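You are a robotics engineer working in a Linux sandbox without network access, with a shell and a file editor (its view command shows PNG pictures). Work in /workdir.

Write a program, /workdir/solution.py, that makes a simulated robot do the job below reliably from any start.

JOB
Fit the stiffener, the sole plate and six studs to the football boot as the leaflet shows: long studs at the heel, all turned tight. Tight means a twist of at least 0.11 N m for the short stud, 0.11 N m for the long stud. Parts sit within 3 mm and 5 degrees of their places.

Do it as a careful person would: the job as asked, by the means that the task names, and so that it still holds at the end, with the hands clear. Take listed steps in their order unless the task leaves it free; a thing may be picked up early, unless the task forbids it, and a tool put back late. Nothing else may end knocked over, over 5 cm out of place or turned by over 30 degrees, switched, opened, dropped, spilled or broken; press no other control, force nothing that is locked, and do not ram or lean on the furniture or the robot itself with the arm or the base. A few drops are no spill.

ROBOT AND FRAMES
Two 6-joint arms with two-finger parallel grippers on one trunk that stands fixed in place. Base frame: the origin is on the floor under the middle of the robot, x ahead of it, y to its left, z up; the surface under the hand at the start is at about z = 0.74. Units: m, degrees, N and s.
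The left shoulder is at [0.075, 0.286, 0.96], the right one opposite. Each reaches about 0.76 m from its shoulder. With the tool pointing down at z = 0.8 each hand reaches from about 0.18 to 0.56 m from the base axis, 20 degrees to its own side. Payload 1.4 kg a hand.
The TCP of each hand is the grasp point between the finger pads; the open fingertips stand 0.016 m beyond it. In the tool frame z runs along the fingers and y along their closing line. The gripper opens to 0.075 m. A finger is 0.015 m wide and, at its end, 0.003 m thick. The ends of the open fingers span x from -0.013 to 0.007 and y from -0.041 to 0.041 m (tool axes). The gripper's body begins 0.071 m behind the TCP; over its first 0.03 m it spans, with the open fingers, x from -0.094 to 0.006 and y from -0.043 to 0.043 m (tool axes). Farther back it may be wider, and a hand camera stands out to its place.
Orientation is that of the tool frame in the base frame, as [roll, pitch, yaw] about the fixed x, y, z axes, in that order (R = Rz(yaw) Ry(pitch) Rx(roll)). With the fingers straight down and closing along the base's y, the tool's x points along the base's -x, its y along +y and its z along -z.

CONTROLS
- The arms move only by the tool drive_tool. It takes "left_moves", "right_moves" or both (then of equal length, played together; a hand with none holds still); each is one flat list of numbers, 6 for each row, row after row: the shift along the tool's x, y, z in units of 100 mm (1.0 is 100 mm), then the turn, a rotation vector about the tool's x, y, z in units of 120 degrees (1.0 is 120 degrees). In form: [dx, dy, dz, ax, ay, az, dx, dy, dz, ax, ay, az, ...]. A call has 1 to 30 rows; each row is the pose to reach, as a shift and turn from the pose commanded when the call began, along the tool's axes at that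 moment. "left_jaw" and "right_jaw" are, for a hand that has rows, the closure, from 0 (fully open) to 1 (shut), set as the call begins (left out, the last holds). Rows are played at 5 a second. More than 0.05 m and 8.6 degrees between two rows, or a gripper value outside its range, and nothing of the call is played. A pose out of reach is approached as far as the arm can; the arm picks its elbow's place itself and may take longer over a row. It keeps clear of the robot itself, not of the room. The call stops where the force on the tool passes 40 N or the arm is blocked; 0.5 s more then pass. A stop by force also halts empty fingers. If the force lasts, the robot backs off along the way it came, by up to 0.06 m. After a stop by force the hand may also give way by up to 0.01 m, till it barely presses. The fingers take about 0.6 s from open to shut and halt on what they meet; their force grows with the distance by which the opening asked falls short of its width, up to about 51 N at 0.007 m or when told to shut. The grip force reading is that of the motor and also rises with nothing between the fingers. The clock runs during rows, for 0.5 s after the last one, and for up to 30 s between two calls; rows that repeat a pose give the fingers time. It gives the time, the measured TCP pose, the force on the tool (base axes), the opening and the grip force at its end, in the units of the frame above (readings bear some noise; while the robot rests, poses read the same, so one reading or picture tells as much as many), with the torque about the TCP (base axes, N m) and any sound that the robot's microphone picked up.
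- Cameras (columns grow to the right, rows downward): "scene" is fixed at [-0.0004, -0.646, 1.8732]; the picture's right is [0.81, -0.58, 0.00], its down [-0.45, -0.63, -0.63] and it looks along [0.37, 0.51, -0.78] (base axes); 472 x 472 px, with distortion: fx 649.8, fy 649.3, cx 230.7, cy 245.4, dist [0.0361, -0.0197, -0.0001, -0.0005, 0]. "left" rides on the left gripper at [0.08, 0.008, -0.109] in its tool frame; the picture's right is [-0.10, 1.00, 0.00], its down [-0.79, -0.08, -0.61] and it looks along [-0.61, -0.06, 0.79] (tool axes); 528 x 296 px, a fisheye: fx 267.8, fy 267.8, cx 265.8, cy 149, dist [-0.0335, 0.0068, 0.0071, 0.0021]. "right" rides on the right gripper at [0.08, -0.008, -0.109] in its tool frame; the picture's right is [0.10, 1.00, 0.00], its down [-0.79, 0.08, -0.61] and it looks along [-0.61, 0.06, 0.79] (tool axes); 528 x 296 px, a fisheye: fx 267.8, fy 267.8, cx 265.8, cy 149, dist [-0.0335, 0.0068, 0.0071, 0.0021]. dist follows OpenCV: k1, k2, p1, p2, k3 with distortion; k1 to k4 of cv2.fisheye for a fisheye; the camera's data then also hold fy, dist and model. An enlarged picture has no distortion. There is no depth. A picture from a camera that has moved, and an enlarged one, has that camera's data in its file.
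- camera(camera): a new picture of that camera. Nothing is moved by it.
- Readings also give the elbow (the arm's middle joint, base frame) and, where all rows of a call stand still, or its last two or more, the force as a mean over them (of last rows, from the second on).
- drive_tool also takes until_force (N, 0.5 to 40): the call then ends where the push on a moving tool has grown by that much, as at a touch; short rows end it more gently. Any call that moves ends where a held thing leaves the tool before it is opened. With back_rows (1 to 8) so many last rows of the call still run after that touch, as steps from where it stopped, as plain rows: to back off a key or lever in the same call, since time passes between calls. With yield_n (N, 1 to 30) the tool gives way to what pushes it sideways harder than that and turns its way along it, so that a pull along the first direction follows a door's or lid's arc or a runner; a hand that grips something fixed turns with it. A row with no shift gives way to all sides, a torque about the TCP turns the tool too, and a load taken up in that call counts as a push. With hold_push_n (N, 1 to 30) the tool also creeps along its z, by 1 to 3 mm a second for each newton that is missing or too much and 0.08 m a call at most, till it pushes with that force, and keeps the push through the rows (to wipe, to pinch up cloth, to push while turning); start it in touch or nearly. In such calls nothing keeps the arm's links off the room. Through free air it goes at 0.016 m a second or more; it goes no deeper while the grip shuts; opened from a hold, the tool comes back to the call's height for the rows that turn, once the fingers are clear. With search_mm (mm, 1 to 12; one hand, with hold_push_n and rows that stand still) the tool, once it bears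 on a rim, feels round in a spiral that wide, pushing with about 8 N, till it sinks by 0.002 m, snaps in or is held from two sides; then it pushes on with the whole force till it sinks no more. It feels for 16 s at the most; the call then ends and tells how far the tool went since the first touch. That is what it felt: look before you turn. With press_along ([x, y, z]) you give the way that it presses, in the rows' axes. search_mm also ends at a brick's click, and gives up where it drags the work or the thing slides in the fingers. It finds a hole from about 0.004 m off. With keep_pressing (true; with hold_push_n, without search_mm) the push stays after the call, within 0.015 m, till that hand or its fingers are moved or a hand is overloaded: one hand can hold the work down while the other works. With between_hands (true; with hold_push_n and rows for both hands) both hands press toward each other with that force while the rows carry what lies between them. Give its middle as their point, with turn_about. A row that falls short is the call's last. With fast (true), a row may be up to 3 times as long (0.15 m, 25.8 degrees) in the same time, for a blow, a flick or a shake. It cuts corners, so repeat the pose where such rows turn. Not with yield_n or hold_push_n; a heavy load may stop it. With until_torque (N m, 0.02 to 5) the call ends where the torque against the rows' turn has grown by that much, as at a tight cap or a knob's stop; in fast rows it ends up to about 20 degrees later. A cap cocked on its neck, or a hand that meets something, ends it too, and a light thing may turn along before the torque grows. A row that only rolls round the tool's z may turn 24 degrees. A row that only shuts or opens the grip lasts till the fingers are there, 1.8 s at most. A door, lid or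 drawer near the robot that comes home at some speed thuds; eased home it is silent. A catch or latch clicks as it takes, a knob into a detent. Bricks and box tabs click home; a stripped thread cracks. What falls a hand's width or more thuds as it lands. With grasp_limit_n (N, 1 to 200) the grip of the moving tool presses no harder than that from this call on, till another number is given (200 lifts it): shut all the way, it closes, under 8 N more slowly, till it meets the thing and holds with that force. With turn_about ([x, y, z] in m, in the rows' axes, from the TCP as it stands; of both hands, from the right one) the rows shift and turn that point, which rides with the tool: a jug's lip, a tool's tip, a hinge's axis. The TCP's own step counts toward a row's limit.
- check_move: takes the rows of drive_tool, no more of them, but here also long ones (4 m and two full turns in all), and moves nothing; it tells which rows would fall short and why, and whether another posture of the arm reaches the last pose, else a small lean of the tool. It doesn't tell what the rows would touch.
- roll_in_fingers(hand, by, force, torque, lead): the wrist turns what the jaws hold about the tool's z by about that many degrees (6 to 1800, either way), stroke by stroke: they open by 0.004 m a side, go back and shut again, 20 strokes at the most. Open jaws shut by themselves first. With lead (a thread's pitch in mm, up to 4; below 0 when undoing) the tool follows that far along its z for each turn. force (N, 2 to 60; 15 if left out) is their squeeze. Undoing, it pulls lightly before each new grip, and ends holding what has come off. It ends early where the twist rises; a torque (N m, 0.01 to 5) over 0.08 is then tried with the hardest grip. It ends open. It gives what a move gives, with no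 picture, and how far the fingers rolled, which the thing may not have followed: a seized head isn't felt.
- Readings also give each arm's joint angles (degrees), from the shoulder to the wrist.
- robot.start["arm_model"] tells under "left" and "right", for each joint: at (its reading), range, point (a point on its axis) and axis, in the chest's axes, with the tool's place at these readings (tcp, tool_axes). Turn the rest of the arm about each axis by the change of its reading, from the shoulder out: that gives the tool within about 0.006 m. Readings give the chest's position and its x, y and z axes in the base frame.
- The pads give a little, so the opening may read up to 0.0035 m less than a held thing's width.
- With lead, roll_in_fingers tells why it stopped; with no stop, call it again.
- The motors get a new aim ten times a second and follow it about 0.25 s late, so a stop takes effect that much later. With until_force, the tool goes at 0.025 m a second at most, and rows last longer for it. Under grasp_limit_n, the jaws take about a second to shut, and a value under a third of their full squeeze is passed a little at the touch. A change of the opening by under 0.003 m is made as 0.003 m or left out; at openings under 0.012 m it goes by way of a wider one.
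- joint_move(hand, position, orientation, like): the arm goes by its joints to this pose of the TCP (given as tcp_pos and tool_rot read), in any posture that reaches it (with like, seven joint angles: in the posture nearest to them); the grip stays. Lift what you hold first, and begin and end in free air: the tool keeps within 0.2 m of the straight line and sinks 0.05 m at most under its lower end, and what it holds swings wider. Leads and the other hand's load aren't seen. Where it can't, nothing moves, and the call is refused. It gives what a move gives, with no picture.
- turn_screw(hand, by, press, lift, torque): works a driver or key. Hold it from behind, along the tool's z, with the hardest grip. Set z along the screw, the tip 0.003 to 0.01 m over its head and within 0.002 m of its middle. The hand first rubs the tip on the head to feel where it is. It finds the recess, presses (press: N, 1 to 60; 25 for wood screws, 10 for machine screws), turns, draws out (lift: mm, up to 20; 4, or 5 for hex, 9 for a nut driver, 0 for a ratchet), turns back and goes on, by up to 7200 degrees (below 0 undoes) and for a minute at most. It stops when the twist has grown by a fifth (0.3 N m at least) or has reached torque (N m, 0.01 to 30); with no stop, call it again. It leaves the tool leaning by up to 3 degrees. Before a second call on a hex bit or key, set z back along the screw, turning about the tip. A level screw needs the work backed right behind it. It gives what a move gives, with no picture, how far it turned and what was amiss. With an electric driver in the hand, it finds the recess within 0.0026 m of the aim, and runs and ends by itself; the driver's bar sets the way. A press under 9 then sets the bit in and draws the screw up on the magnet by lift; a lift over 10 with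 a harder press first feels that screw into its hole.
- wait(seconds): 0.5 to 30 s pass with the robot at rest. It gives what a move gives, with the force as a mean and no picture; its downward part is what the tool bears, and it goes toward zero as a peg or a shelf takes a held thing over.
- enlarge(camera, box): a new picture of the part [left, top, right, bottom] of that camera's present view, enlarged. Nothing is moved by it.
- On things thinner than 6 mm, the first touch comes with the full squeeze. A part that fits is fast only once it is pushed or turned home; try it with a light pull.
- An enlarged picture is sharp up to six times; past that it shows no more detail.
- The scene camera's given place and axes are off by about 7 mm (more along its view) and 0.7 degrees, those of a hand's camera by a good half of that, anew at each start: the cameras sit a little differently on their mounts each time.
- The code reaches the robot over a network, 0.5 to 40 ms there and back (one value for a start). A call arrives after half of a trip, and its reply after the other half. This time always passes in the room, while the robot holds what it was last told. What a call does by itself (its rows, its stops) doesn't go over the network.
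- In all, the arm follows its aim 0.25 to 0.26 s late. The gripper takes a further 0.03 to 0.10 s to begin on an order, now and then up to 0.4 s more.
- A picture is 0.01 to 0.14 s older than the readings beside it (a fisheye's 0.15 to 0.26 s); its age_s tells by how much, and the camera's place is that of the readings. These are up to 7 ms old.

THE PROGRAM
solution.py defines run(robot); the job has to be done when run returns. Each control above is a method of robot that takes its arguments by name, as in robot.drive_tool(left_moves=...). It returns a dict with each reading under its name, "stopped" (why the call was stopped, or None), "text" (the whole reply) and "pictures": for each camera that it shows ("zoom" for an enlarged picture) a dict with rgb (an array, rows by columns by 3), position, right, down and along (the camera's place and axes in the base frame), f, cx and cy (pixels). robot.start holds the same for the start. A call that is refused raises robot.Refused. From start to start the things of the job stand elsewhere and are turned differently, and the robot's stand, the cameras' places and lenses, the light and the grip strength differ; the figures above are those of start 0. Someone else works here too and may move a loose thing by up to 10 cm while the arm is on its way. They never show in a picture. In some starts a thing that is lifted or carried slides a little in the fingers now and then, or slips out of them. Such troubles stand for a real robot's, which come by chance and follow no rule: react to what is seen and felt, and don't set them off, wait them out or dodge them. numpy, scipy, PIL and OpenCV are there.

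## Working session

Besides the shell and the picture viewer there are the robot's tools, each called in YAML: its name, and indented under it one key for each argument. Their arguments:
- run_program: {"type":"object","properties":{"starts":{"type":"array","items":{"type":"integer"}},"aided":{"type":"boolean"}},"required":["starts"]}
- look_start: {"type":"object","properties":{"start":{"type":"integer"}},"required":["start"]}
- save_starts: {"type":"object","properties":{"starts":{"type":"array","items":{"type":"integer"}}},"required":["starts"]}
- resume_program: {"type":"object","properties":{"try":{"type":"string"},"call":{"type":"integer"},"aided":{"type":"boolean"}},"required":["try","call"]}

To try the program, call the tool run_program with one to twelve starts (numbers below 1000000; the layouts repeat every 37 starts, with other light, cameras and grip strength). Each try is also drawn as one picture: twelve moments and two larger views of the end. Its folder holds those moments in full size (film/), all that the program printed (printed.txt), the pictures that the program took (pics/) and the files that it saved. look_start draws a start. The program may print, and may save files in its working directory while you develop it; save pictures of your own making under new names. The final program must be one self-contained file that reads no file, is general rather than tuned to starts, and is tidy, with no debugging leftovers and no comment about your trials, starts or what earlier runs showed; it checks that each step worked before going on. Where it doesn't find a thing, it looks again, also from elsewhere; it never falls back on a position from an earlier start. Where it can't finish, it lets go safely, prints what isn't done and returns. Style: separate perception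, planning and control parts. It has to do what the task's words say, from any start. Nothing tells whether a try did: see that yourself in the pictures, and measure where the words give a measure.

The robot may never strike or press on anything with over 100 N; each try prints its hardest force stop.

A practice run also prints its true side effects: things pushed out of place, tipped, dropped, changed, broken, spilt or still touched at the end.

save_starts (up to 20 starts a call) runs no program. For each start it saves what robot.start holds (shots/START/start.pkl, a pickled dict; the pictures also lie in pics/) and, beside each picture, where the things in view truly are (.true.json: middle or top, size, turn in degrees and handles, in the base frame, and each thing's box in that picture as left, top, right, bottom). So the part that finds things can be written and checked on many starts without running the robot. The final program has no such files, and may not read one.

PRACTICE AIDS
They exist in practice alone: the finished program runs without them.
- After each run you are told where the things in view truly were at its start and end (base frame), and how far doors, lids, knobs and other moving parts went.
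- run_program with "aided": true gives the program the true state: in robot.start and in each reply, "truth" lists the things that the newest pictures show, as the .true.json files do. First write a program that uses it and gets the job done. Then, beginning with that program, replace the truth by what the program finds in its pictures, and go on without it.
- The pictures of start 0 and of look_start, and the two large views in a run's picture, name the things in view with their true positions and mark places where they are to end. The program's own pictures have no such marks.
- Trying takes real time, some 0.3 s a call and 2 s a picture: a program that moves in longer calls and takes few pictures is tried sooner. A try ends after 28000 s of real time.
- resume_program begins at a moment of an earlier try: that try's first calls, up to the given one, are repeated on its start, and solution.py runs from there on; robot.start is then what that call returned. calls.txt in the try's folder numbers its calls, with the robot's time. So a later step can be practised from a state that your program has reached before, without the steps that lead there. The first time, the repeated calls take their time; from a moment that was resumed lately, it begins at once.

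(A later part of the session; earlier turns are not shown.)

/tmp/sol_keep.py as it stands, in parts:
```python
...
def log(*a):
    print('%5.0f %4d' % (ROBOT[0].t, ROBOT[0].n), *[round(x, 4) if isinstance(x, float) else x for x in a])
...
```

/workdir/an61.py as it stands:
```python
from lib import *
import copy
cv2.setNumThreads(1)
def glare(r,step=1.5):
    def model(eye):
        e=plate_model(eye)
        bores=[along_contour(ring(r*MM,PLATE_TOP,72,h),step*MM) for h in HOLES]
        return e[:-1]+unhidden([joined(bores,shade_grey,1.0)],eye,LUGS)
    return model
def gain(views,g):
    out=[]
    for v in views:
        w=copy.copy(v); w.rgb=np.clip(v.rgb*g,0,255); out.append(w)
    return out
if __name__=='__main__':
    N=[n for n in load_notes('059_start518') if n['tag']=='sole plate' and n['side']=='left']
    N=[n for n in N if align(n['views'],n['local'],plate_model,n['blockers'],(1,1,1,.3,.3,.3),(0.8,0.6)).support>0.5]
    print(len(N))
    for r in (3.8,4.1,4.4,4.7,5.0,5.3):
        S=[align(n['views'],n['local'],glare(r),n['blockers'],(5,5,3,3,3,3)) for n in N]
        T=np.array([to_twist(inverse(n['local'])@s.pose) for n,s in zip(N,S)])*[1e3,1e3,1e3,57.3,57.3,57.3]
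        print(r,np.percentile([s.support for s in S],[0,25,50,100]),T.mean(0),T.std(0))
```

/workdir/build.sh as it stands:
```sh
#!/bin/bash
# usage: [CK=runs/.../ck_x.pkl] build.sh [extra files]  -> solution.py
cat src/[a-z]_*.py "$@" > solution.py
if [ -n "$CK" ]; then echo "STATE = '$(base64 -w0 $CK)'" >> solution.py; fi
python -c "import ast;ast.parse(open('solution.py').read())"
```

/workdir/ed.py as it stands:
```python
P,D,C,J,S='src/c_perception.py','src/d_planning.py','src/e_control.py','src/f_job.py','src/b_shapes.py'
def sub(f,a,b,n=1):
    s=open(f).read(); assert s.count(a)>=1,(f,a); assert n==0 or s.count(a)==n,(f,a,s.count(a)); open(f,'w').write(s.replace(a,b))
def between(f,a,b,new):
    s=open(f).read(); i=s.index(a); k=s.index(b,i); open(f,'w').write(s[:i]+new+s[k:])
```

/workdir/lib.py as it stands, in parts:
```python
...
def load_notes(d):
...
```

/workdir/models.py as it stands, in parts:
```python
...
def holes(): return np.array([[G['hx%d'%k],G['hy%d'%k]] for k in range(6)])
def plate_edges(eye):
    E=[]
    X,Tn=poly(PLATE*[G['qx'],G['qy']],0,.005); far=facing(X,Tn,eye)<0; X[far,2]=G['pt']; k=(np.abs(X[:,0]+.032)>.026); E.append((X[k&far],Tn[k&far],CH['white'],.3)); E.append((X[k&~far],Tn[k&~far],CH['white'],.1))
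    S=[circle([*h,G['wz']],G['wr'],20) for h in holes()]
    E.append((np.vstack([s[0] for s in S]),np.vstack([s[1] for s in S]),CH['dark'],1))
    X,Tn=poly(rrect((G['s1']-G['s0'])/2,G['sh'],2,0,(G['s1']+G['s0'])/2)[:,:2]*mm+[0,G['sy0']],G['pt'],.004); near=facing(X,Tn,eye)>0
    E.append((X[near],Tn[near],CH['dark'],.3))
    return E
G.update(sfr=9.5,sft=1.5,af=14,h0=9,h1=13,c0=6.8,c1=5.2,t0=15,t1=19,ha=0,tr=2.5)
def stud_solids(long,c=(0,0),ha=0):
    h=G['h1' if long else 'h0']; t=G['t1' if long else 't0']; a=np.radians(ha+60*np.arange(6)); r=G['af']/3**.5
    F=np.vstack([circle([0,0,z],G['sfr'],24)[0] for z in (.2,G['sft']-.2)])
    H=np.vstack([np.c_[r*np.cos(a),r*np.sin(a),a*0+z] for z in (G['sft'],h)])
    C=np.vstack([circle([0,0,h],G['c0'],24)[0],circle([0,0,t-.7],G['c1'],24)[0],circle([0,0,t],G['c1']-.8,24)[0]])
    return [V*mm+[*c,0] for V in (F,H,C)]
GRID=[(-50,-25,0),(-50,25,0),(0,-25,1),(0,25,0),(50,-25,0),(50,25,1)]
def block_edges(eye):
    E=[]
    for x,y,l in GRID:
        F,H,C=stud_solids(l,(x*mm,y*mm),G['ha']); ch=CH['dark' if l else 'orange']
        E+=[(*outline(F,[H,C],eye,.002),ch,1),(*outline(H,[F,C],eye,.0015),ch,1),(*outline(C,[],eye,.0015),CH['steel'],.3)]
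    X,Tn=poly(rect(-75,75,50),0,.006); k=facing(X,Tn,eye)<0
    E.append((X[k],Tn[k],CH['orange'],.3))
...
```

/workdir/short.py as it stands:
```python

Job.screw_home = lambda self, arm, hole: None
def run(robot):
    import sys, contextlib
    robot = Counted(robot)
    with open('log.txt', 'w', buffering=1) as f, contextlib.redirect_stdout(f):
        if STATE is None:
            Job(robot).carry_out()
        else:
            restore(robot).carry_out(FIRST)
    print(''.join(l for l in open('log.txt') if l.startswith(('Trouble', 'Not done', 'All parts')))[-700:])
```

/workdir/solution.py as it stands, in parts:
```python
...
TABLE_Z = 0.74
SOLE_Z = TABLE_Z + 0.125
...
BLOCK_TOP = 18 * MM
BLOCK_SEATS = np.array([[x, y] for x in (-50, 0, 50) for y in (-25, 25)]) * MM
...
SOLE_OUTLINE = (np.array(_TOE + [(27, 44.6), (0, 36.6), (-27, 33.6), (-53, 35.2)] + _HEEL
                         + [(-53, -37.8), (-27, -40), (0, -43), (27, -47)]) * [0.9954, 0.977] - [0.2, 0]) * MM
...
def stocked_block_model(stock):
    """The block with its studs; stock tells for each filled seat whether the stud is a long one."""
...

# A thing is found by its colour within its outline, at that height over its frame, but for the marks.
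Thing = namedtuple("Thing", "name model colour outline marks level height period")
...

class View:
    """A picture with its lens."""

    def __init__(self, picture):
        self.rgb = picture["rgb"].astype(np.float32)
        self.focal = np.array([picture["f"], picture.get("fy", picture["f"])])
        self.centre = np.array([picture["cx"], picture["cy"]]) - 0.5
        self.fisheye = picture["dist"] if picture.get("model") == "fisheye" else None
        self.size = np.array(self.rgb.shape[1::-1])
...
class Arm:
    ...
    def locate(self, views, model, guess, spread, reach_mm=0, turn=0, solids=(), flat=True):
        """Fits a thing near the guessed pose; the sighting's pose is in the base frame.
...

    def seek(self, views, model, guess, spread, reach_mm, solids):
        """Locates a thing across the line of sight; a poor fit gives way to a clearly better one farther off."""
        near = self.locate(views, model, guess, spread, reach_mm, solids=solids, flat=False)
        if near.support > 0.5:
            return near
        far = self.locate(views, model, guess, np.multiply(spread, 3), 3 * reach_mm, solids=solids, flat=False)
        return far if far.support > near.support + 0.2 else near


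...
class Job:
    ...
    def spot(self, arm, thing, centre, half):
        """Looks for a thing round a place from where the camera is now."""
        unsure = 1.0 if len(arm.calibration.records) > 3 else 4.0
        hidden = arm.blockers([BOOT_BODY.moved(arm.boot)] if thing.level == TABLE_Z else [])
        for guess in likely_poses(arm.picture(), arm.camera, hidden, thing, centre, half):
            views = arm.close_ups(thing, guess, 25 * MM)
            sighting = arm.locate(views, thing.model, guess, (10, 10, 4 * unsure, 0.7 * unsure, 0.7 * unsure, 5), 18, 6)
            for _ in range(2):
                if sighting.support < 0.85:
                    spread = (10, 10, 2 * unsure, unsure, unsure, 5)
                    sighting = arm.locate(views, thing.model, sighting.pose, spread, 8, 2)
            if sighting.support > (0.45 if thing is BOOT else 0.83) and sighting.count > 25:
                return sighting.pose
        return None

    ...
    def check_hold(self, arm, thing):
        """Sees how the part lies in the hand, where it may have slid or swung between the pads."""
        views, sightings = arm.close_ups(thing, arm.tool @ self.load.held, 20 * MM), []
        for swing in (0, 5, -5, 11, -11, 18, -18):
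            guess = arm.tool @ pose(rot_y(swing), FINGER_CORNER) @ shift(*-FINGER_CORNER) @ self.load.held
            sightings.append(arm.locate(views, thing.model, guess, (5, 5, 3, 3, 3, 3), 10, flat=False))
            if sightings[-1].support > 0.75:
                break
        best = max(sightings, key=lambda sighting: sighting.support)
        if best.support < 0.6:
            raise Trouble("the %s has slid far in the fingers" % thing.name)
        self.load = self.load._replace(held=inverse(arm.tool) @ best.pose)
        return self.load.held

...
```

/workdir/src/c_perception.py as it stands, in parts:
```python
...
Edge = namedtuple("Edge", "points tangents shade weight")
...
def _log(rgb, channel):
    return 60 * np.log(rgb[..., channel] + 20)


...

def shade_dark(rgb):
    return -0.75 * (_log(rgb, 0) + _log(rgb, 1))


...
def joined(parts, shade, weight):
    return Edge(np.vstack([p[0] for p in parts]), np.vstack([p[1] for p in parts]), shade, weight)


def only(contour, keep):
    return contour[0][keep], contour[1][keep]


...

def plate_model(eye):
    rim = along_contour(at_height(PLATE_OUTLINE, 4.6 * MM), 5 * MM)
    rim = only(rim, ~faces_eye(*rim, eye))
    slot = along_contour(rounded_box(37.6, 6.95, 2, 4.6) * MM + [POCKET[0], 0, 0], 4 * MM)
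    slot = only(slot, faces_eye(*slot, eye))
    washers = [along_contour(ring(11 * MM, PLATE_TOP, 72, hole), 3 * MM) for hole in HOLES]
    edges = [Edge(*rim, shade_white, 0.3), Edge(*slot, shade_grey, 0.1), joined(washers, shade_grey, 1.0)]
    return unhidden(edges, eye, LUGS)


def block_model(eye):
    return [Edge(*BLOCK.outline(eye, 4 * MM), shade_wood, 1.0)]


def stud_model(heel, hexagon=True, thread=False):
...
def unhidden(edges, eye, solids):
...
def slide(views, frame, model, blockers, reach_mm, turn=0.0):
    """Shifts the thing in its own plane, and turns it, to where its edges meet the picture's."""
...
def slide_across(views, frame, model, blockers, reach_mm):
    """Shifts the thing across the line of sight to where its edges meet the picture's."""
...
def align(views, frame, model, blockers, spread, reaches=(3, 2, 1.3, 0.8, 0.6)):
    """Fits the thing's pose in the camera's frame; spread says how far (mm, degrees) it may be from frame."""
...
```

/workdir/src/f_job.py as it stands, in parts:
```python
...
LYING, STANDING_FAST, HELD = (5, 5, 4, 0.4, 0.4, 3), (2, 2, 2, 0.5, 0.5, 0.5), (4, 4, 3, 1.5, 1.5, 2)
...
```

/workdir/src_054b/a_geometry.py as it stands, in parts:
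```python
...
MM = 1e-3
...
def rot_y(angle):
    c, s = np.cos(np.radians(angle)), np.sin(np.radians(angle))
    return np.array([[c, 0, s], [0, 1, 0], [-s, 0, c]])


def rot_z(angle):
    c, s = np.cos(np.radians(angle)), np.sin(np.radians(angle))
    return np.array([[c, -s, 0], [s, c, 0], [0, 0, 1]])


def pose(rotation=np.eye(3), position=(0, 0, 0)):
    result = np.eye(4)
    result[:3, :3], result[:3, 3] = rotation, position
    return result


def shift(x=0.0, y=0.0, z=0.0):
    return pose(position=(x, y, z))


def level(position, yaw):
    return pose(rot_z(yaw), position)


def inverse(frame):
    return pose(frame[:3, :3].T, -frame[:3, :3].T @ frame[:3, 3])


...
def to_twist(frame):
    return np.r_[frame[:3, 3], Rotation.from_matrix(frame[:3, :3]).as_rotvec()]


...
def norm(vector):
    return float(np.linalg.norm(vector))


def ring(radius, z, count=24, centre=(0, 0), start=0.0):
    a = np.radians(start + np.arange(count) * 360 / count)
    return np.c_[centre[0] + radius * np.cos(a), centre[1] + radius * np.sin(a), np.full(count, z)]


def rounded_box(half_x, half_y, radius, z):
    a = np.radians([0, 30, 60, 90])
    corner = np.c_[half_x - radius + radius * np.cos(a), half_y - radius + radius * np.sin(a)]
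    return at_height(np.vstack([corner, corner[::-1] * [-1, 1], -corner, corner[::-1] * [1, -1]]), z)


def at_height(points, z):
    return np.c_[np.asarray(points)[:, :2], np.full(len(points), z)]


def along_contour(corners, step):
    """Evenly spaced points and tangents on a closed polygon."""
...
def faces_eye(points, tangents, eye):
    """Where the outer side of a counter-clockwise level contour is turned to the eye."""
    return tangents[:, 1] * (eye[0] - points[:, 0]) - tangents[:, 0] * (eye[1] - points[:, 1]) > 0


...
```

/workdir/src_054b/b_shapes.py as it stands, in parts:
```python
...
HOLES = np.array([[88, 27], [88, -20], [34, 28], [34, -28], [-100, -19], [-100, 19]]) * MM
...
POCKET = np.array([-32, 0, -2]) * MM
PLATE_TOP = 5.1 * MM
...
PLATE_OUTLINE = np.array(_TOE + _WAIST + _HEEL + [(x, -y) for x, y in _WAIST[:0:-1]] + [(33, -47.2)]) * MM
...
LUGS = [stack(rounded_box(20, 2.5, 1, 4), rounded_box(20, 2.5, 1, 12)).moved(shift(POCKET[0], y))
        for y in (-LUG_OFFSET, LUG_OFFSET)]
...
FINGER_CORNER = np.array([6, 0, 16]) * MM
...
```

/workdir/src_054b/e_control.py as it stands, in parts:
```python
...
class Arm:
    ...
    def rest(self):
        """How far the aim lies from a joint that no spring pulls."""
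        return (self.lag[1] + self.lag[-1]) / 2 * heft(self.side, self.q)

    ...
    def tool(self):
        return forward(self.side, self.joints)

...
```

```bash
cd /workdir && python - <<'E'
import glob,re,numpy as np
R=[]
for f in sorted(glob.glob('runs/0[45]*/log.txt')):
    v=[float(m) for m in re.findall(r'      plate ([01]\.\d\d)',open(f).read())]
    if len(v)>20: R.append((np.percentile(v,10),min(v),np.median(v),f))
R.sort(); print(len(R))
for r in R[:8]: print(r)
E
python - <<'E'
from ed import *
between(P,"def plate_model(eye):","def block_model(eye):",'''def plate_edges(eye):
    """The far side of the plate's top and the near side of its slot."""
    rim = along_contour(at_height(PLATE_OUTLINE, 4.6 * MM), 5 * MM)
    slot = along_contour(rounded_box(37.6, 6.95, 2, 4.6) * MM + [POCKET[0], 0, 0], 4 * MM)
    return [Edge(*only(rim, ~faces_eye(*rim, eye)), shade_white, 0.3),
            Edge(*only(slot, faces_eye(*slot, eye)), shade_grey, 0.1)]


def plate_model(eye):
    washers = [along_contour(ring(11 * MM, PLATE_TOP, 72, hole), 3 * MM) for hole in HOLES]
    return unhidden(plate_edges(eye) + [joined(washers, shade_grey, 1.0)], eye, LUGS)


def glaring_plate_model(eye):
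    """What shows of the plate where glare makes its washers as white as the rest."""
    foot = along_contour(at_height(PLATE_OUTLINE, 0.2 * MM), 5 * MM)
    bores = [along_contour(ring(4.5 * MM, 4.2 * MM, 72, hole), 2.5 * MM) for hole in HOLES]
    edges = [Edge(*only(foot, faces_eye(*foot, eye)), shade_pale, 0.3), joined(bores, shade_grey, 0.3)]
    return unhidden(plate_edges(eye) + edges, eye, LUGS)


''')
sub(P,'''def shade_dark(rgb):''','''def shade_pale(rgb):
    return np.minimum(_log(rgb, 0), _log(rgb, 1))


def shade_dark(rgb):''')
E
cat > an63.py <<'E'
from an61 import *
import sys
def swung(tool,f,a): return tool@pose(rot_y(a),FINGER_CORNER)@shift(*-FINGER_CORNER)@inverse(tool)@f
rng=np.random.default_rng(0)
mode=sys.argv[1]; cases=[]
for d in sorted(glob.glob('runs/053*')+glob.glob('runs/055*')+glob.glob('runs/059*')):
    N=load_notes(d)
    if mode=='held': N=[n for n in N if n['tag']=='sole plate' and n['side']=='left' and n['gap']<0.045]
    if mode=='lying': N=[n for n in N if n['tag']=='sole plate' and n['side']=='left' and n['gap']>0.045]
    if mode=='spot': N=[n for n in N if n['tag']=='spot sole plate']
    if mode=='right': N=[n for n in N if n['tag']=='sole plate' and n['side']=='right']
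    N=[n for n in N if align(n['views'],n['local'],plate_model,n['blockers'],(1,1,1,.3,.3,.3),(0.6,)).support>0.55]
    cases+=N[:1]+N[1:][-1:]
for g in (1,1.3):
  for name,m in (('washers',plate_model),('glare',glaring_plate_model)):
    R=[]
    for n in cases:
        v=gain(n['views'],g); b=n['blockers']; tool=inverse(n['camera'])@n['tool']
        for a in ((0,5,-5) if mode=='held' else (0,)):
            if mode=='held': s=align(v,slide_across(v,swung(tool,n['local'],a)@shift(*rng.normal(0,[1.5e-3,.7e-3,.5e-3])),m,b,10),m,b,(5,5,3,3,3,3))
            elif mode=='right': s=align(v,slide(v,n['local']@level(rng.normal(0,1e-3,3),rng.normal(0,.3)),m,b,3,1),m,b,HELD)
            else: s=align(v,slide(v,n['local']@level(rng.normal(0,[4e-3,4e-3,1.5e-3]),rng.normal(0,1)),m,b,14,4),m,b,LYING)
            t=to_twist(inverse(n['local'])@s.pose); R.append((a,s.support,norm(t[:3])*1e3,np.degrees(norm(t[3:]))))
    R=np.array(R); ok=(R[:,2]<2)&(R[:,3]<1.2); z=R[:,0]==0
    print(mode,g,name,len(cases),'sup',np.percentile(R[z,1],[0,10,50]),'err',np.percentile(R[z&(R[:,1]>.6),2],[50,100]) if (z&(R[:,1]>.6)).any() else None,'ang',np.percentile(R[z,3],[50,100]),'worst wrong',R[~ok,1].max(initial=0).round(2),flush=True)
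E
(timeout 560 python an63.py held > /tmp/a1 2>&1; timeout 200 python an63.py right >> /tmp/a1 2>&1) & (timeout 400 python an63.py lying > /tmp/a2 2>&1; timeout 160 python an63.py spot >> /tmp/a2 2>&1); wait; cat /tmp/a1 /tmp/a2
```

```text
53
(np.float64(0.6), 0.16, np.float64(0.935), 'runs/043_start109/log.txt')
(np.float64(0.84), 0.77, np.float64(0.94), 'runs/044_start146/log.txt')
(np.float64(0.85), 0.23, np.float64(0.94), 'runs/048_start205/log.txt')
(np.float64(0.866), 0.74, np.float64(0.96), 'runs/051_start205/log.txt')
(np.float64(0.87), 0.84, np.float64(0.94), 'runs/043_start102/log.txt')
(np.float64(0.87), 0.87, np.float64(0.97), 'runs/043_start104/log.txt')
(np.float64(0.875), 0.79, np.float64(0.94), 'runs/051_start146/log.txt')
(np.float64(0.88), 0.87, np.float64(0.97), 'runs/043_start110/log.txt')
held 1 washers 46 sup [0.59 0.84 0.95] err [0.   0.03] ang [0.01 0.04] worst wrong 0.62
held 1 glare 46 sup [0.83 0.87 0.91] err [0.41 0.58] ang [0.24 0.46] worst wrong 0.6
held 1.3 washers 46 sup [0.1  0.13 0.55] err [0.06 0.34] ang [0.31 2.02] worst wrong 0.58
held 1.3 glare 46 sup [0.77 0.81 0.88] err [0.45 0.74] ang [0.28 0.68] worst wrong 0.58
right 1 washers 46 sup [0.65 0.67 0.74] err [0.03 0.08] ang [0.01 0.05] worst wrong 0.0
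right 1 glare 46 sup [0.58 0.61 0.67] err [0.36 1.  ] ang [0.25 0.53] worst wrong 0.0
right 1.3 washers 46 sup [0.62 0.66 0.7 ] err [0.13 0.64] ang [0.02 0.11] worst wrong 0.0
right 1.3 glare 46 sup [0.59 0.61 0.67] err [0.37 0.99] ang [0.23 0.59] worst wrong 0.0
lying 1 washers 46 sup [0.43 0.97 0.99] err [0.01 0.12] ang [0.01 2.05] worst wrong 0.43
lying 1 glare 46 sup [0.43 0.92 0.95] err [0.36 0.69] ang [0.08 0.54] worst wrong 0.43
lying 1.3 washers 46 sup [0.16 0.37 0.87] err [0.09 0.51] ang [0.12 1.9 ] worst wrong 0.46
lying 1.3 glare 46 sup [0.82 0.93 0.95] err [0.39 1.4 ] ang [0.08 0.41] worst wrong 0.0
spot 1 washers 25 sup [0.91 0.98 1.  ] err [0.02 0.12] ang [0.01 0.06] worst wrong 0.0
spot 1 glare 25 sup [0.58 0.71 0.78] err [0.38 1.24] ang [0.32 0.45] worst wrong 0.0
spot 1.3 washers 25 sup [0.47 0.63 0.99] err [0.12 0.58] ang [0.06 0.27] worst wrong 0.0
spot 1.3 glare 25 sup [0.67 0.71 0.77] err [0.44 1.55] ang [0.28 0.44] worst wrong 0.0
```

```bash
cd /workdir && cat > an64.py <<'E'
from an61 import *
import collections
R=collections.defaultdict(list)
for d in sorted(glob.glob('runs/053*')+glob.glob('runs/055*')+glob.glob('runs/059*')):
    N=load_notes(d); seen=collections.Counter()
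    for n in N:
        tag=n['tag']; key=tag+' '+n['side']; seen[key]+=1
        if tag=='spot sole plate':
            if align(n['views'],n['local'],plate_model,n['blockers'],HELD,(0.6,)).support>0.8:
                f=n['local']@pose(rot_z(180))
                R['flipped plate'].append([align(n['views'],slide(n['views'],f,m,n['blockers'],18,6),m,n['blockers'],(10,10,4,.7,.7,5),(7,5,4,3,2,1.3,.8,.6)).support for m in (plate_model,glaring_plate_model,glaring_plate_model)])
            continue
        if seen[key]%(7 if tag=='stud' else 3)!=1: continue
        ms={'calibrate':[boot_model],'spot boot':[boot_model],'stiffener':[stiffener_model],'spot stiffener':[stiffener_model],'spot stud block':[block_model],'stud block':[block_model],'stud':[stud_model(False,thread=True),stud_model(True,thread=True)]}.get(tag)
        if not ms: continue
        r=[max(align(gain(n['views'],g),n['local'],m,n['blockers'],HELD,(1.3,0.8,0.6)).support for m in ms) for g in (1,1.3,0.6)]
        if r[0]>0.5: R[key].append(r)
for k,r in R.items():
    r=np.array(r); print('%-22s'%k,len(r),*[np.percentile(r[:,i],[0,10,50,100]) for i in range(3)])
E
timeout 560 python an64.py; grep -n "\.model\b\|model=" src/*.py
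```

```text
spot boot left         23 [0.7  0.72 0.82 0.93] [0.56 0.66 0.78 0.94] [0.72 0.76 0.85 0.94]
calibrate left         92 [0.75 0.8  0.88 0.97] [0.67 0.74 0.86 0.97] [0.76 0.82 0.9  0.98]
spot boot right        23 [0.66 0.68 0.75 0.83] [0.63 0.67 0.73 0.84] [0.68 0.69 0.77 0.85]
calibrate right        92 [0.66 0.78 0.9  0.99] [0.66 0.78 0.88 0.97] [0.68 0.8  0.92 0.99]
spot stiffener left    23 [0.8  0.95 1.   1.  ] [0.73 0.91 1.   1.  ] [0.77 0.94 1.   1.  ]
stiffener left         81 [0.9  0.95 0.99 1.  ] [0.89 0.93 0.98 1.  ] [0.9  0.94 0.99 1.  ]
stiffener right        37 [0.8  0.81 0.86 0.98] [0.8  0.82 0.86 1.  ] [0.8  0.81 0.86 0.98]
flipped plate          26 [0.13 0.19 0.21 0.25] [0.06 0.07 0.11 0.14] [0.06 0.07 0.11 0.14]
spot stud block right  23 [0.95 0.96 0.99 1.  ] [0.95 0.95 0.98 1.  ] [0.95 0.96 1.   1.  ]
stud block right       166 [0.72 0.81 0.89 0.99] [0.71 0.79 0.88 0.99] [0.72 0.81 0.89 0.99]
stud right             76 [0.58 0.72 0.85 0.98] [0.58 0.73 0.86 0.98] [0.6  0.72 0.84 0.98]
stud left              72 [0.52 0.55 0.61 0.7 ] [0.52 0.56 0.62 0.7 ] [0.52 0.55 0.61 0.69]
src/f_job.py:55:            sighting = arm.locate(views, thing.model, guess, (10, 10, 4 * unsure, 0.7 * unsure, 0.7 * unsure, 5), 18, 6)
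src/f_job.py:59:                    sighting = arm.locate(views, thing.model, sighting.pose, spread, 8, 2)
src/f_job.py:60:            note(arm, views, "spot " + thing.name, thing.model, sighting)
src/f_job.py:89:            sighting = arm.locate(views, thing.model, frame, spread, reach, turn, solids)
src/f_job.py:90:            note(arm, views, thing.name, thing.model, sighting)
src/f_job.py:196:            sightings.append(arm.locate(views, thing.model, guess, (5, 5, 3, 3, 3, 3), 10, flat=False))
src/f_job.py:197:            note(arm, views, thing.name, thing.model, sightings[-1])
src/f_job.py:235:        under = BOOT if thing is STIFFENER else BOOT._replace(model=stiffened_boot_model)
src/f_job.py:319:        thing, stud = STUD_BLOCK._replace(model=stocked_block_model(self.stock)), shift(*BLOCK_SEATS[seat], BLOCK_TOP)
```

```bash
cd /workdir && python - <<'E'
from ed import *
between(P,"# A thing is found by its colour","class View:",'''# A thing is sought by its colour within its outline, at that height over its frame, but for the marks.
# It is found where a share (proof) of the edges of one of its models is seen.
Thing = namedtuple("Thing", "name models proof colour outline marks level height period")
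_POCKET_MARK = rounded_box(45, 13, 1, 0) * MM + POCKET
BOOT = Thing("boot", [boot_model], 0.45, is_red, at_height(SOLE_OUTLINE, 0), [_POCKET_MARK], SOLE_Z, 0.0, 360)
STIFFENER = Thing("stiffener", [stiffener_model], 0.83, is_blue, rounded_box(45, 14, 4, 5) * MM, [],
                  TABLE_Z, 5 * MM, 180)
PLATE = Thing("sole plate", [plate_model, glaring_plate_model], 0.65, is_white, at_height(PLATE_OUTLINE, PLATE_TOP),
              [ring(9 * MM, 0, 12, hole) for hole in HOLES] + [rounded_box(36, 6, 1, 0) * MM + POCKET],
              TABLE_Z, PLATE_TOP, 360)
STUD_BLOCK = Thing("stud block", [block_model], 0.83, is_wood, rounded_box(75, 50, 1, 18) * MM, [],
                   TABLE_Z, BLOCK_TOP, 180)


''')
sub(C,'''    def seek(self, views''','''    def recognise(self, views, thing, *search, **options):
        """Locates a thing by the first of its models that fits well, or else by the one that fits best."""
        sightings = []
        for model in thing.models:
            sightings.append(self.locate(views, model, *search, **options))
            if sightings[-1].support > 0.75:
                break
        return max(sightings, key=lambda sighting: sighting.support)

    def seek(self, views''')
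sub(J,"arm.locate(views, thing.model,","arm.recognise(views, thing,",0)
sub(J,", thing.model, sighting",", thing.models[0], sighting",0)
sub(J,"model=stiffened_boot_model","models=[stiffened_boot_model]")
sub(J,"        thing, stud = STUD_BLOCK._replace(model=stocked_block_model(self.stock)), shift(*BLOCK_SEATS[seat], BLOCK_TOP)\n","        thing = STUD_BLOCK._replace(models=[stocked_block_model(self.stock)])\n        stud = shift(*BLOCK_SEATS[seat], BLOCK_TOP)\n")
sub(J,"(0.45 if thing is BOOT else 0.83)","thing.proof")
sub(J,'"the %s has slid far in the fingers" % thing.name','"the %s camera doesn\'t see how the %s lies in the fingers" % (arm.side, thing.name)')
E
python mkfinal.py && cp solution.py final_060.py && ./build.sh dbg.py short.py
```

```text
undefined set()
unused top set()
unused in Solid []
unused in View []
unused in Trouble []
unused in Calibration []
unused in Stopped []
unused in Arm []
unused in Wrench []
unused in Job []
unused attrs set()
long [] lines 2024
```

run_program:
  starts: [518,312,600,601,602,603,604,605,606,607,608,609]

```text
start 518: the program ran to its end; ended at 611 s after 474 calls; force stops 0; side effects: none; picture: runs/060_start518/film.png
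truly, at the start (base frame, m): stiffener middle [0.663, 0.283, 0.746], turned -58.0 degrees; sole plate middle [0.46, 0.34, 0.746], turned -82.0 degrees; short stud middle [0.369, -0.21, 0.763], turned -78.0 degrees; short stud middle [0.39, -0.308, 0.763], turned -78.0 degrees; short stud middle [0.418, -0.2, 0.763], turned -78.0 degrees; short stud middle [0.428, -0.248, 0.763], turned -78.0 degrees; long stud middle [0.379, -0.259, 0.765], turned -78.0 degrees; long stud middle [0.439, -0.297, 0.765], turned -78.0 degrees; stud block middle [0.404, -0.254, 0.749], turned -78.0 degrees
truly, at the end (base frame, m): stiffener middle [0.53, 0.031, 0.869], turned -90.0 degrees; sole plate middle [0.531, -0.001, 0.871], turned -90.0 degrees; short stud middle [0.557, -0.088, 0.879], turned -82.0 degrees; short stud middle [0.558, -0.034, 0.879], turned -78.0 degrees; short stud middle [0.51, -0.088, 0.879], turned -80.0 degrees; short stud middle [0.502, -0.034, 0.879], turned -74.0 degrees; long stud middle [0.549, 0.1, 0.881], turned -5.0 degrees; long stud middle [0.511, 0.1, 0.881], turned -64.0 degrees; stud block middle [0.403, -0.254, 0.749], turned -78.0 degrees
All parts are fitted and tight.

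start 312: the program ran to its end; ended at 564 s after 453 calls; force stops 0; side effects: none; picture: runs/060_start312/film.png
truly, at the start (base frame, m): stiffener middle [0.671, 0.322, 0.746], turned -74.0 degrees; sole plate middle [0.375, 0.257, 0.746], turned -79.0 degrees; short stud middle [0.335, -0.134, 0.763], turned -56.0 degrees; short stud middle [0.391, -0.217, 0.763], turned -56.0 degrees; short stud middle [0.377, -0.106, 0.763], turned -56.0 degrees; short stud middle [0.404, -0.147, 0.763], turned -56.0 degrees; long stud middle [0.363, -0.175, 0.765], turned -56.0 degrees; long stud middle [0.432, -0.189, 0.765], turned -56.0 degrees; stud block middle [0.384, -0.161, 0.749], turned -56.0 degrees
truly, at the end (base frame, m): stiffener middle [0.53, 0.032, 0.869], turned -90.0 degrees; sole plate middle [0.53, 0.0, 0.871], turned -90.0 degrees; short stud middle [0.557, -0.088, 0.879], turned -83.0 degrees; short stud middle [0.558, -0.034, 0.879], turned -77.0 degrees; short stud middle [0.51, -0.088, 0.879], turned -81.0 degrees; short stud middle [0.502, -0.034, 0.879], turned -74.0 degrees; long stud middle [0.549, 0.1, 0.881], turned -7.0 degrees; long stud middle [0.511, 0.1, 0.881], turned -65.0 degrees; stud block middle [0.383, -0.161, 0.749], turned -56.0 degrees
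All parts are fitted and tight.

start 600: the program ran to its end; ended at 685 s after 511 calls; force stops 0; side effects: none; picture: runs/060_start600/film.png
truly, at the start (base frame, m): stiffener middle [0.709, 0.302, 0.746], turned -94.0 degrees; sole plate middle [0.421, 0.273, 0.746], turned -79.0 degrees; short stud middle [0.48, -0.239, 0.763], turned -82.0 degrees; short stud middle [0.495, -0.338, 0.763], turned -82.0 degrees; short stud middle [0.53, -0.232, 0.763], turned -82.0 degrees; short stud middle [0.537, -0.282, 0.763], turned -82.0 degrees; long stud middle [0.488, -0.289, 0.765], turned -82.0 degrees; long stud middle [0.544, -0.331, 0.765], turned -82.0 degrees; stud block middle [0.512, -0.285, 0.749], turned -82.0 degrees
truly, at the end (base frame, m): stiffener middle [0.53, 0.032, 0.869], turned 90.0 degrees; sole plate middle [0.531, -0.001, 0.871], turned -90.0 degrees; short stud middle [0.557, -0.088, 0.879], turned -82.0 degrees; short stud middle [0.558, -0.034, 0.879], turned -78.0 degrees; short stud middle [0.51, -0.088, 0.879], turned -80.0 degrees; short stud middle [0.502, -0.034, 0.879], turned -74.0 degrees; long stud middle [0.549, 0.1, 0.881], turned -65.0 degrees; long stud middle [0.511, 0.1, 0.881], turned -62.0 degrees; stud block middle [0.511, -0.285, 0.749], turned -82.0 degrees
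All parts are fitted and tight.

start 601: the program ran to its end; ended at 605 s after 455 calls; force stops 0; side effects: none; picture: runs/060_start601/film.png
truly, at the start (base frame, m): stiffener middle [0.622, 0.188, 0.746], turned -101.0 degrees; sole plate middle [0.376, 0.23, 0.746], turned -85.0 degrees; short stud middle [0.375, -0.132, 0.763], turned -90.0 degrees; short stud middle [0.375, -0.232, 0.763], turned -90.0 degrees; short stud middle [0.425, -0.132, 0.763], turned -90.0 degrees; short stud middle [0.425, -0.182, 0.763], turned -90.0 degrees; long stud middle [0.375, -0.182, 0.765], turned -90.0 degrees; long stud middle [0.425, -0.232, 0.765], turned -90.0 degrees; stud block middle [0.4, -0.182, 0.749], turned -90.0 degrees
truly, at the end (base frame, m): stiffener middle [0.531, 0.032, 0.869], turned -90.0 degrees; sole plate middle [0.531, 0.0, 0.871], turned -90.0 degrees; short stud middle [0.558, -0.034, 0.879], turned -137.0 degrees; short stud middle [0.557, -0.088, 0.879], turned -82.0 degrees; short stud middle [0.502, -0.034, 0.879], turned -74.0 degrees; short stud middle [0.51, -0.088, 0.879], turned -80.0 degrees; long stud middle [0.549, 0.1, 0.881], turned -126.0 degrees; long stud middle [0.511, 0.1, 0.881], turned -59.0 degrees; stud block middle [0.4, -0.182, 0.749], turned -90.0 degrees
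All parts are fitted and tight.

start 602: the program ran to its end; ended at 566 s after 435 calls; force stops 0; side effects: none; picture: runs/060_start602/film.png
truly, at the start (base frame, m): stiffener middle [0.539, 0.307, 0.746], turned -94.0 degrees; sole plate middle [0.391, 0.196, 0.746], turned -113.0 degrees; short stud middle [0.454, -0.256, 0.763], turned -96.0 degrees; short stud middle [0.444, -0.355, 0.763], turned -96.0 degrees; short stud middle [0.504, -0.261, 0.763], turned -96.0 degrees; short stud middle [0.499, -0.31, 0.763], turned -96.0 degrees; long stud middle [0.449, -0.305, 0.765], turned -96.0 degrees; long stud middle [0.494, -0.36, 0.765], turned -96.0 degrees; stud block middle [0.474, -0.308, 0.749], turned -96.0 degrees
truly, at the end (base frame, m): stiffener middle [0.531, 0.032, 0.869], turned -90.0 degrees; sole plate middle [0.531, -0.001, 0.871], turned -90.0 degrees; short stud middle [0.558, -0.034, 0.879], turned -77.0 degrees; short stud middle [0.557, -0.088, 0.879], turned -82.0 degrees; short stud middle [0.502, -0.034, 0.879], turned -74.0 degrees; short stud middle [0.51, -0.088, 0.879], turned -80.0 degrees; long stud middle [0.549, 0.1, 0.881], turned -65.0 degrees; long stud middle [0.511, 0.1, 0.881], turned -63.0 degrees; stud block middle [0.473, -0.308, 0.749], turned -96.0 degrees
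All parts are fitted and tight.

start 603: the program ran to its end; ended at 571 s after 441 calls; force stops 0; side effects: none; picture: runs/060_start603/film.png
truly, at the start (base frame, m): stiffener middle [0.657, 0.21, 0.746], turned -107.0 degrees; sole plate middle [0.394, 0.275, 0.746], turned -88.0 degrees; short stud middle [0.451, -0.27, 0.763], turned -77.0 degrees; short stud middle [0.473, -0.367, 0.763], turned -77.0 degrees; short stud middle [0.5, -0.259, 0.763], turned -77.0 degrees; short stud middle [0.511, -0.308, 0.763], turned -77.0 degrees; long stud middle [0.462, -0.319, 0.765], turned -77.0 degrees; long stud middle [0.522, -0.356, 0.765], turned -77.0 degrees; stud block middle [0.487, -0.313, 0.749], turned -77.0 degrees
truly, at the end (base frame, m): stiffener middle [0.53, 0.032, 0.869], turned 90.0 degrees; sole plate middle [0.531, 0.0, 0.871], turned -90.0 degrees; short stud middle [0.557, -0.088, 0.879], turned -82.0 degrees; short stud middle [0.558, -0.034, 0.879], turned -77.0 degrees; short stud middle [0.51, -0.088, 0.879], turned -79.0 degrees; short stud middle [0.502, -0.034, 0.879], turned -74.0 degrees; long stud middle [0.549, 0.1, 0.881], turned -64.0 degrees; long stud middle [0.511, 0.1, 0.881], turned -63.0 degrees; stud block middle [0.486, -0.313, 0.749], turned -77.0 degrees
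All parts are fitted and tight.

start 604: the program ran to its end; ended at 629 s after 475 calls; force stops 0; side effects: none; picture: runs/060_start604/film.png
truly, at the start (base frame, m): stiffener middle [0.565, 0.259, 0.746], turned -120.0 degrees; sole plate middle [0.411, 0.323, 0.746], turned -67.0 degrees; short stud middle [0.493, -0.219, 0.763], turned -84.0 degrees; short stud middle [0.504, -0.318, 0.763], turned -84.0 degrees; short stud middle [0.543, -0.213, 0.763], turned -84.0 degrees; short stud middle [0.548, -0.263, 0.763], turned -84.0 degrees; long stud middle [0.498, -0.268, 0.765], turned -84.0 degrees; long stud middle [0.553, -0.313, 0.765], turned -84.0 degrees
truly, at the end (base frame, m): stiffener middle [0.531, 0.032, 0.869], turned 90.0 degrees; sole plate middle [0.531, 0.0, 0.871], turned -90.0 degrees; short stud middle [0.557, -0.088, 0.879], turned -82.0 degrees; short stud middle [0.558, -0.034, 0.879], turned -77.0 degrees; short stud middle [0.502, -0.034, 0.879], turned -134.0 degrees; short stud middle [0.51, -0.088, 0.879], turned -80.0 degrees; long stud middle [0.549, 0.1, 0.881], turned -65.0 degrees; long stud middle [0.511, 0.1, 0.881], turned -63.0 degrees; stud block middle [0.523, -0.266, 0.749], turned -84.0 degrees
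All parts are fitted and tight.

start 605: the program ran to its end; ended at 690 s after 534 calls; force stops 0; side effects: none; picture: runs/060_start605/film.png
truly, at the start (base frame, m): stiffener middle [0.658, 0.292, 0.746], turned -120.0 degrees; sole plate middle [0.456, 0.281, 0.746], turned -92.0 degrees; short stud middle [0.488, -0.202, 0.763], turned -96.0 degrees; short stud middle [0.478, -0.301, 0.763], turned -96.0 degrees; short stud middle [0.537, -0.207, 0.763], turned -96.0 degrees; short stud middle [0.532, -0.256, 0.763], turned -96.0 degrees; long stud middle [0.483, -0.251, 0.765], turned -96.0 degrees; long stud middle [0.527, -0.306, 0.765], turned -96.0 degrees; stud block middle [0.507, -0.254, 0.749], turned -96.0 degrees
truly, at the end (base frame, m): stiffener middle [0.531, 0.032, 0.869], turned 90.0 degrees; sole plate middle [0.531, 0.001, 0.871], turned -90.0 degrees; short stud middle [0.558, -0.034, 0.879], turned -136.0 degrees; short stud middle [0.557, -0.088, 0.879], turned -81.0 degrees; short stud middle [0.502, -0.034, 0.879], turned -133.0 degrees; short stud middle [0.51, -0.088, 0.879], turned -79.0 degrees; long stud middle [0.549, 0.1, 0.881], turned -66.0 degrees; long stud middle [0.511, 0.1, 0.881], turned -63.0 degrees; stud block middle [0.507, -0.254, 0.749], turned -96.0 degrees
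All parts are fitted and tight.

start 606: the program ran to its end; ended at 572 s after 445 calls; force stops 0; side effects: none; picture: runs/060_start606/film.png
truly, at the start (base frame, m): stiffener middle [0.646, 0.278, 0.746], turned -72.0 degrees; sole plate middle [0.375, 0.227, 0.746], turned -104.0 degrees; short stud middle [0.43, -0.244, 0.763], turned -87.0 degrees; short stud middle [0.435, -0.344, 0.763], turned -87.0 degrees; short stud middle [0.48, -0.242, 0.763], turned -87.0 degrees; short stud middle [0.483, -0.292, 0.763], turned -87.0 degrees; long stud middle [0.433, -0.294, 0.765], turned -87.0 degrees; long stud middle [0.485, -0.342, 0.765], turned -87.0 degrees; stud block middle [0.458, -0.293, 0.749], turned -87.0 degrees
truly, at the end (base frame, m): stiffener middle [0.53, 0.031, 0.869], turned -90.0 degrees; sole plate middle [0.53, 0.0, 0.871], turned -90.0 degrees; short stud middle [0.557, -0.088, 0.879], turned -82.0 degrees; short stud middle [0.558, -0.034, 0.879], turned -76.0 degrees; short stud middle [0.502, -0.034, 0.879], turned -74.0 degrees; short stud middle [0.51, -0.088, 0.879], turned -79.0 degrees; long stud middle [0.549, 0.1, 0.881], turned -65.0 degrees; long stud middle [0.511, 0.1, 0.881], turned -63.0 degrees; stud block middle [0.457, -0.293, 0.749], turned -87.0 degrees
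All parts are fitted and tight.

start 607: the program ran to its end; ended at 668 s after 522 calls; force stops 0; side effects: none; picture: runs/060_start607/film.png
truly, at the start (base frame, m): stiffener middle [0.63, 0.25, 0.746], turned -114.0 degrees; sole plate middle [0.397, 0.293, 0.746], turned -64.0 degrees; short stud middle [0.371, -0.135, 0.763], turned -69.0 degrees; short stud middle [0.406, -0.229, 0.763], turned -69.0 degrees; short stud middle [0.418, -0.118, 0.763], turned -69.0 degrees; short stud middle [0.435, -0.165, 0.763], turned -69.0 degrees; long stud middle [0.388, -0.182, 0.765], turned -69.0 degrees; long stud middle [0.453, -0.211, 0.765], turned -69.0 degrees; stud block middle [0.412, -0.173, 0.749], turned -69.0 degrees
truly, at the end (base frame, m): stiffener middle [0.531, 0.032, 0.869], turned 90.0 degrees; sole plate middle [0.531, -0.001, 0.871], turned -90.0 degrees; short stud middle [0.558, -0.034, 0.879], turned -135.0 degrees; short stud middle [0.557, -0.088, 0.879], turned -81.0 degrees; short stud middle [0.502, -0.034, 0.879], turned -73.0 degrees; short stud middle [0.51, -0.088, 0.879], turned -78.0 degrees; long stud middle [0.549, 0.1, 0.881], turned -65.0 degrees; long stud middle [0.511, 0.1, 0.881], turned -62.0 degrees; stud block middle [0.41, -0.174, 0.749], turned -70.0 degrees
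All parts are fitted and tight.

start 608: the program ran to its end; ended at 567 s after 436 calls; force stops 0; side effects: none; picture: runs/060_start608/film.png
truly, at the start (base frame, m): stiffener middle [0.671, 0.322, 0.746], turned -74.0 degrees; sole plate middle [0.375, 0.257, 0.746], turned -79.0 degrees; short stud middle [0.335, -0.134, 0.763], turned -56.0 degrees; short stud middle [0.391, -0.217, 0.763], turned -56.0 degrees; short stud middle [0.376, -0.106, 0.763], turned -56.0 degrees; short stud middle [0.404, -0.147, 0.763], turned -56.0 degrees; long stud middle [0.363, -0.175, 0.765], turned -56.0 degrees; long stud middle [0.432, -0.189, 0.765], turned -56.0 degrees; stud block middle [0.384, -0.161, 0.749], turned -56.0 degrees
truly, at the end (base frame, m): stiffener middle [0.53, 0.031, 0.869], turned -90.0 degrees; sole plate middle [0.531, 0.0, 0.871], turned -90.0 degrees; short stud middle [0.557, -0.088, 0.879], turned -142.0 degrees; short stud middle [0.558, -0.034, 0.879], turned -78.0 degrees; short stud middle [0.51, -0.088, 0.879], turned -81.0 degrees; short stud middle [0.502, -0.034, 0.879], turned -75.0 degrees; long stud middle [0.549, 0.1, 0.881], turned -6.0 degrees; long stud middle [0.511, 0.1, 0.881], turned -65.0 degrees; stud block middle [0.383, -0.161, 0.749], turned -56.0 degrees
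All parts are fitted and tight.

start 609: the program ran to its end; ended at 591 s after 452 calls; force stops 0; side effects: none; picture: runs/060_start609/film.png
truly, at the start (base frame, m): stiffener middle [0.7, 0.251, 0.746], turned -114.0 degrees; sole plate middle [0.478, 0.3, 0.746], turned -102.0 degrees; short stud middle [0.484, -0.209, 0.763], turned -90.0 degrees; short stud middle [0.485, -0.309, 0.763], turned -90.0 degrees; short stud middle [0.534, -0.208, 0.763], turned -90.0 degrees; short stud middle [0.535, -0.258, 0.763], turned -90.0 degrees; long stud middle [0.485, -0.259, 0.765], turned -90.0 degrees; long stud middle [0.535, -0.308, 0.765], turned -90.0 degrees
truly, at the end (base frame, m): stiffener middle [0.53, 0.032, 0.869], turned 90.0 degrees; sole plate middle [0.531, 0.001, 0.871], turned -90.0 degrees; short stud middle [0.558, -0.034, 0.879], turned -137.0 degrees; short stud middle [0.557, -0.088, 0.879], turned -82.0 degrees; short stud middle [0.502, -0.034, 0.879], turned -134.0 degrees; short stud middle [0.51, -0.088, 0.879], turned -80.0 degrees; long stud middle [0.549, 0.1, 0.881], turned -65.0 degrees; long stud middle [0.511, 0.1, 0.881], turned -64.0 degrees; stud block middle [0.509, -0.258, 0.749], turned -90.0 degrees
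All parts are fitted and tight.
```

```bash
cd /workdir && cp final_060.py solution.py; for d in runs/060*; do echo -n "$d "; grep -E " l sole plate" $d/log.txt | awk '{printf "%s ", $(NF-1)}'; echo; grep -B7 "^Trouble" $d/log.txt | cut -c1-150; done
```

```text
runs/060_start312 0.99 1.00 1.00 0.93 
runs/060_start518 0.97 0.94 0.88 0.89 
runs/060_start600 0.99 1.00 1.00 1.00 0.99 
runs/060_start601 1.00 0.99 1.00 1.00 0.98 
runs/060_start602 1.00 1.00 1.00 0.99 0.93 
runs/060_start603 0.99 1.00 0.98 0.96 
runs/060_start604 0.99 1.00 0.97 0.92 
runs/060_start605 0.99 0.99 1.00 0.99 
runs/060_start606 0.99 0.96 0.84 0.88 
runs/060_start607 0.98 1.00 0.95 0.87 
runs/060_start608 0.98 0.94 0.91 0.94 
runs/060_start609 0.98 0.97 0.96 0.93 
```

```bash
cd /workdir && cmp solution.py final_060.py && echo "final in place" && tail -12 solution.py
```

```text
final in place
        return False

    def carry_out(self):
        steps = self.steps()
        while steps and self.succeeds(steps[0][1], 6):
            steps.pop(0)
        self.finish()
        print("Not done: %s." % ", ".join(name for name, _ in steps) if steps else "All parts are fitted and tight.")


def run(robot):
    Job(robot).carry_out()
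```

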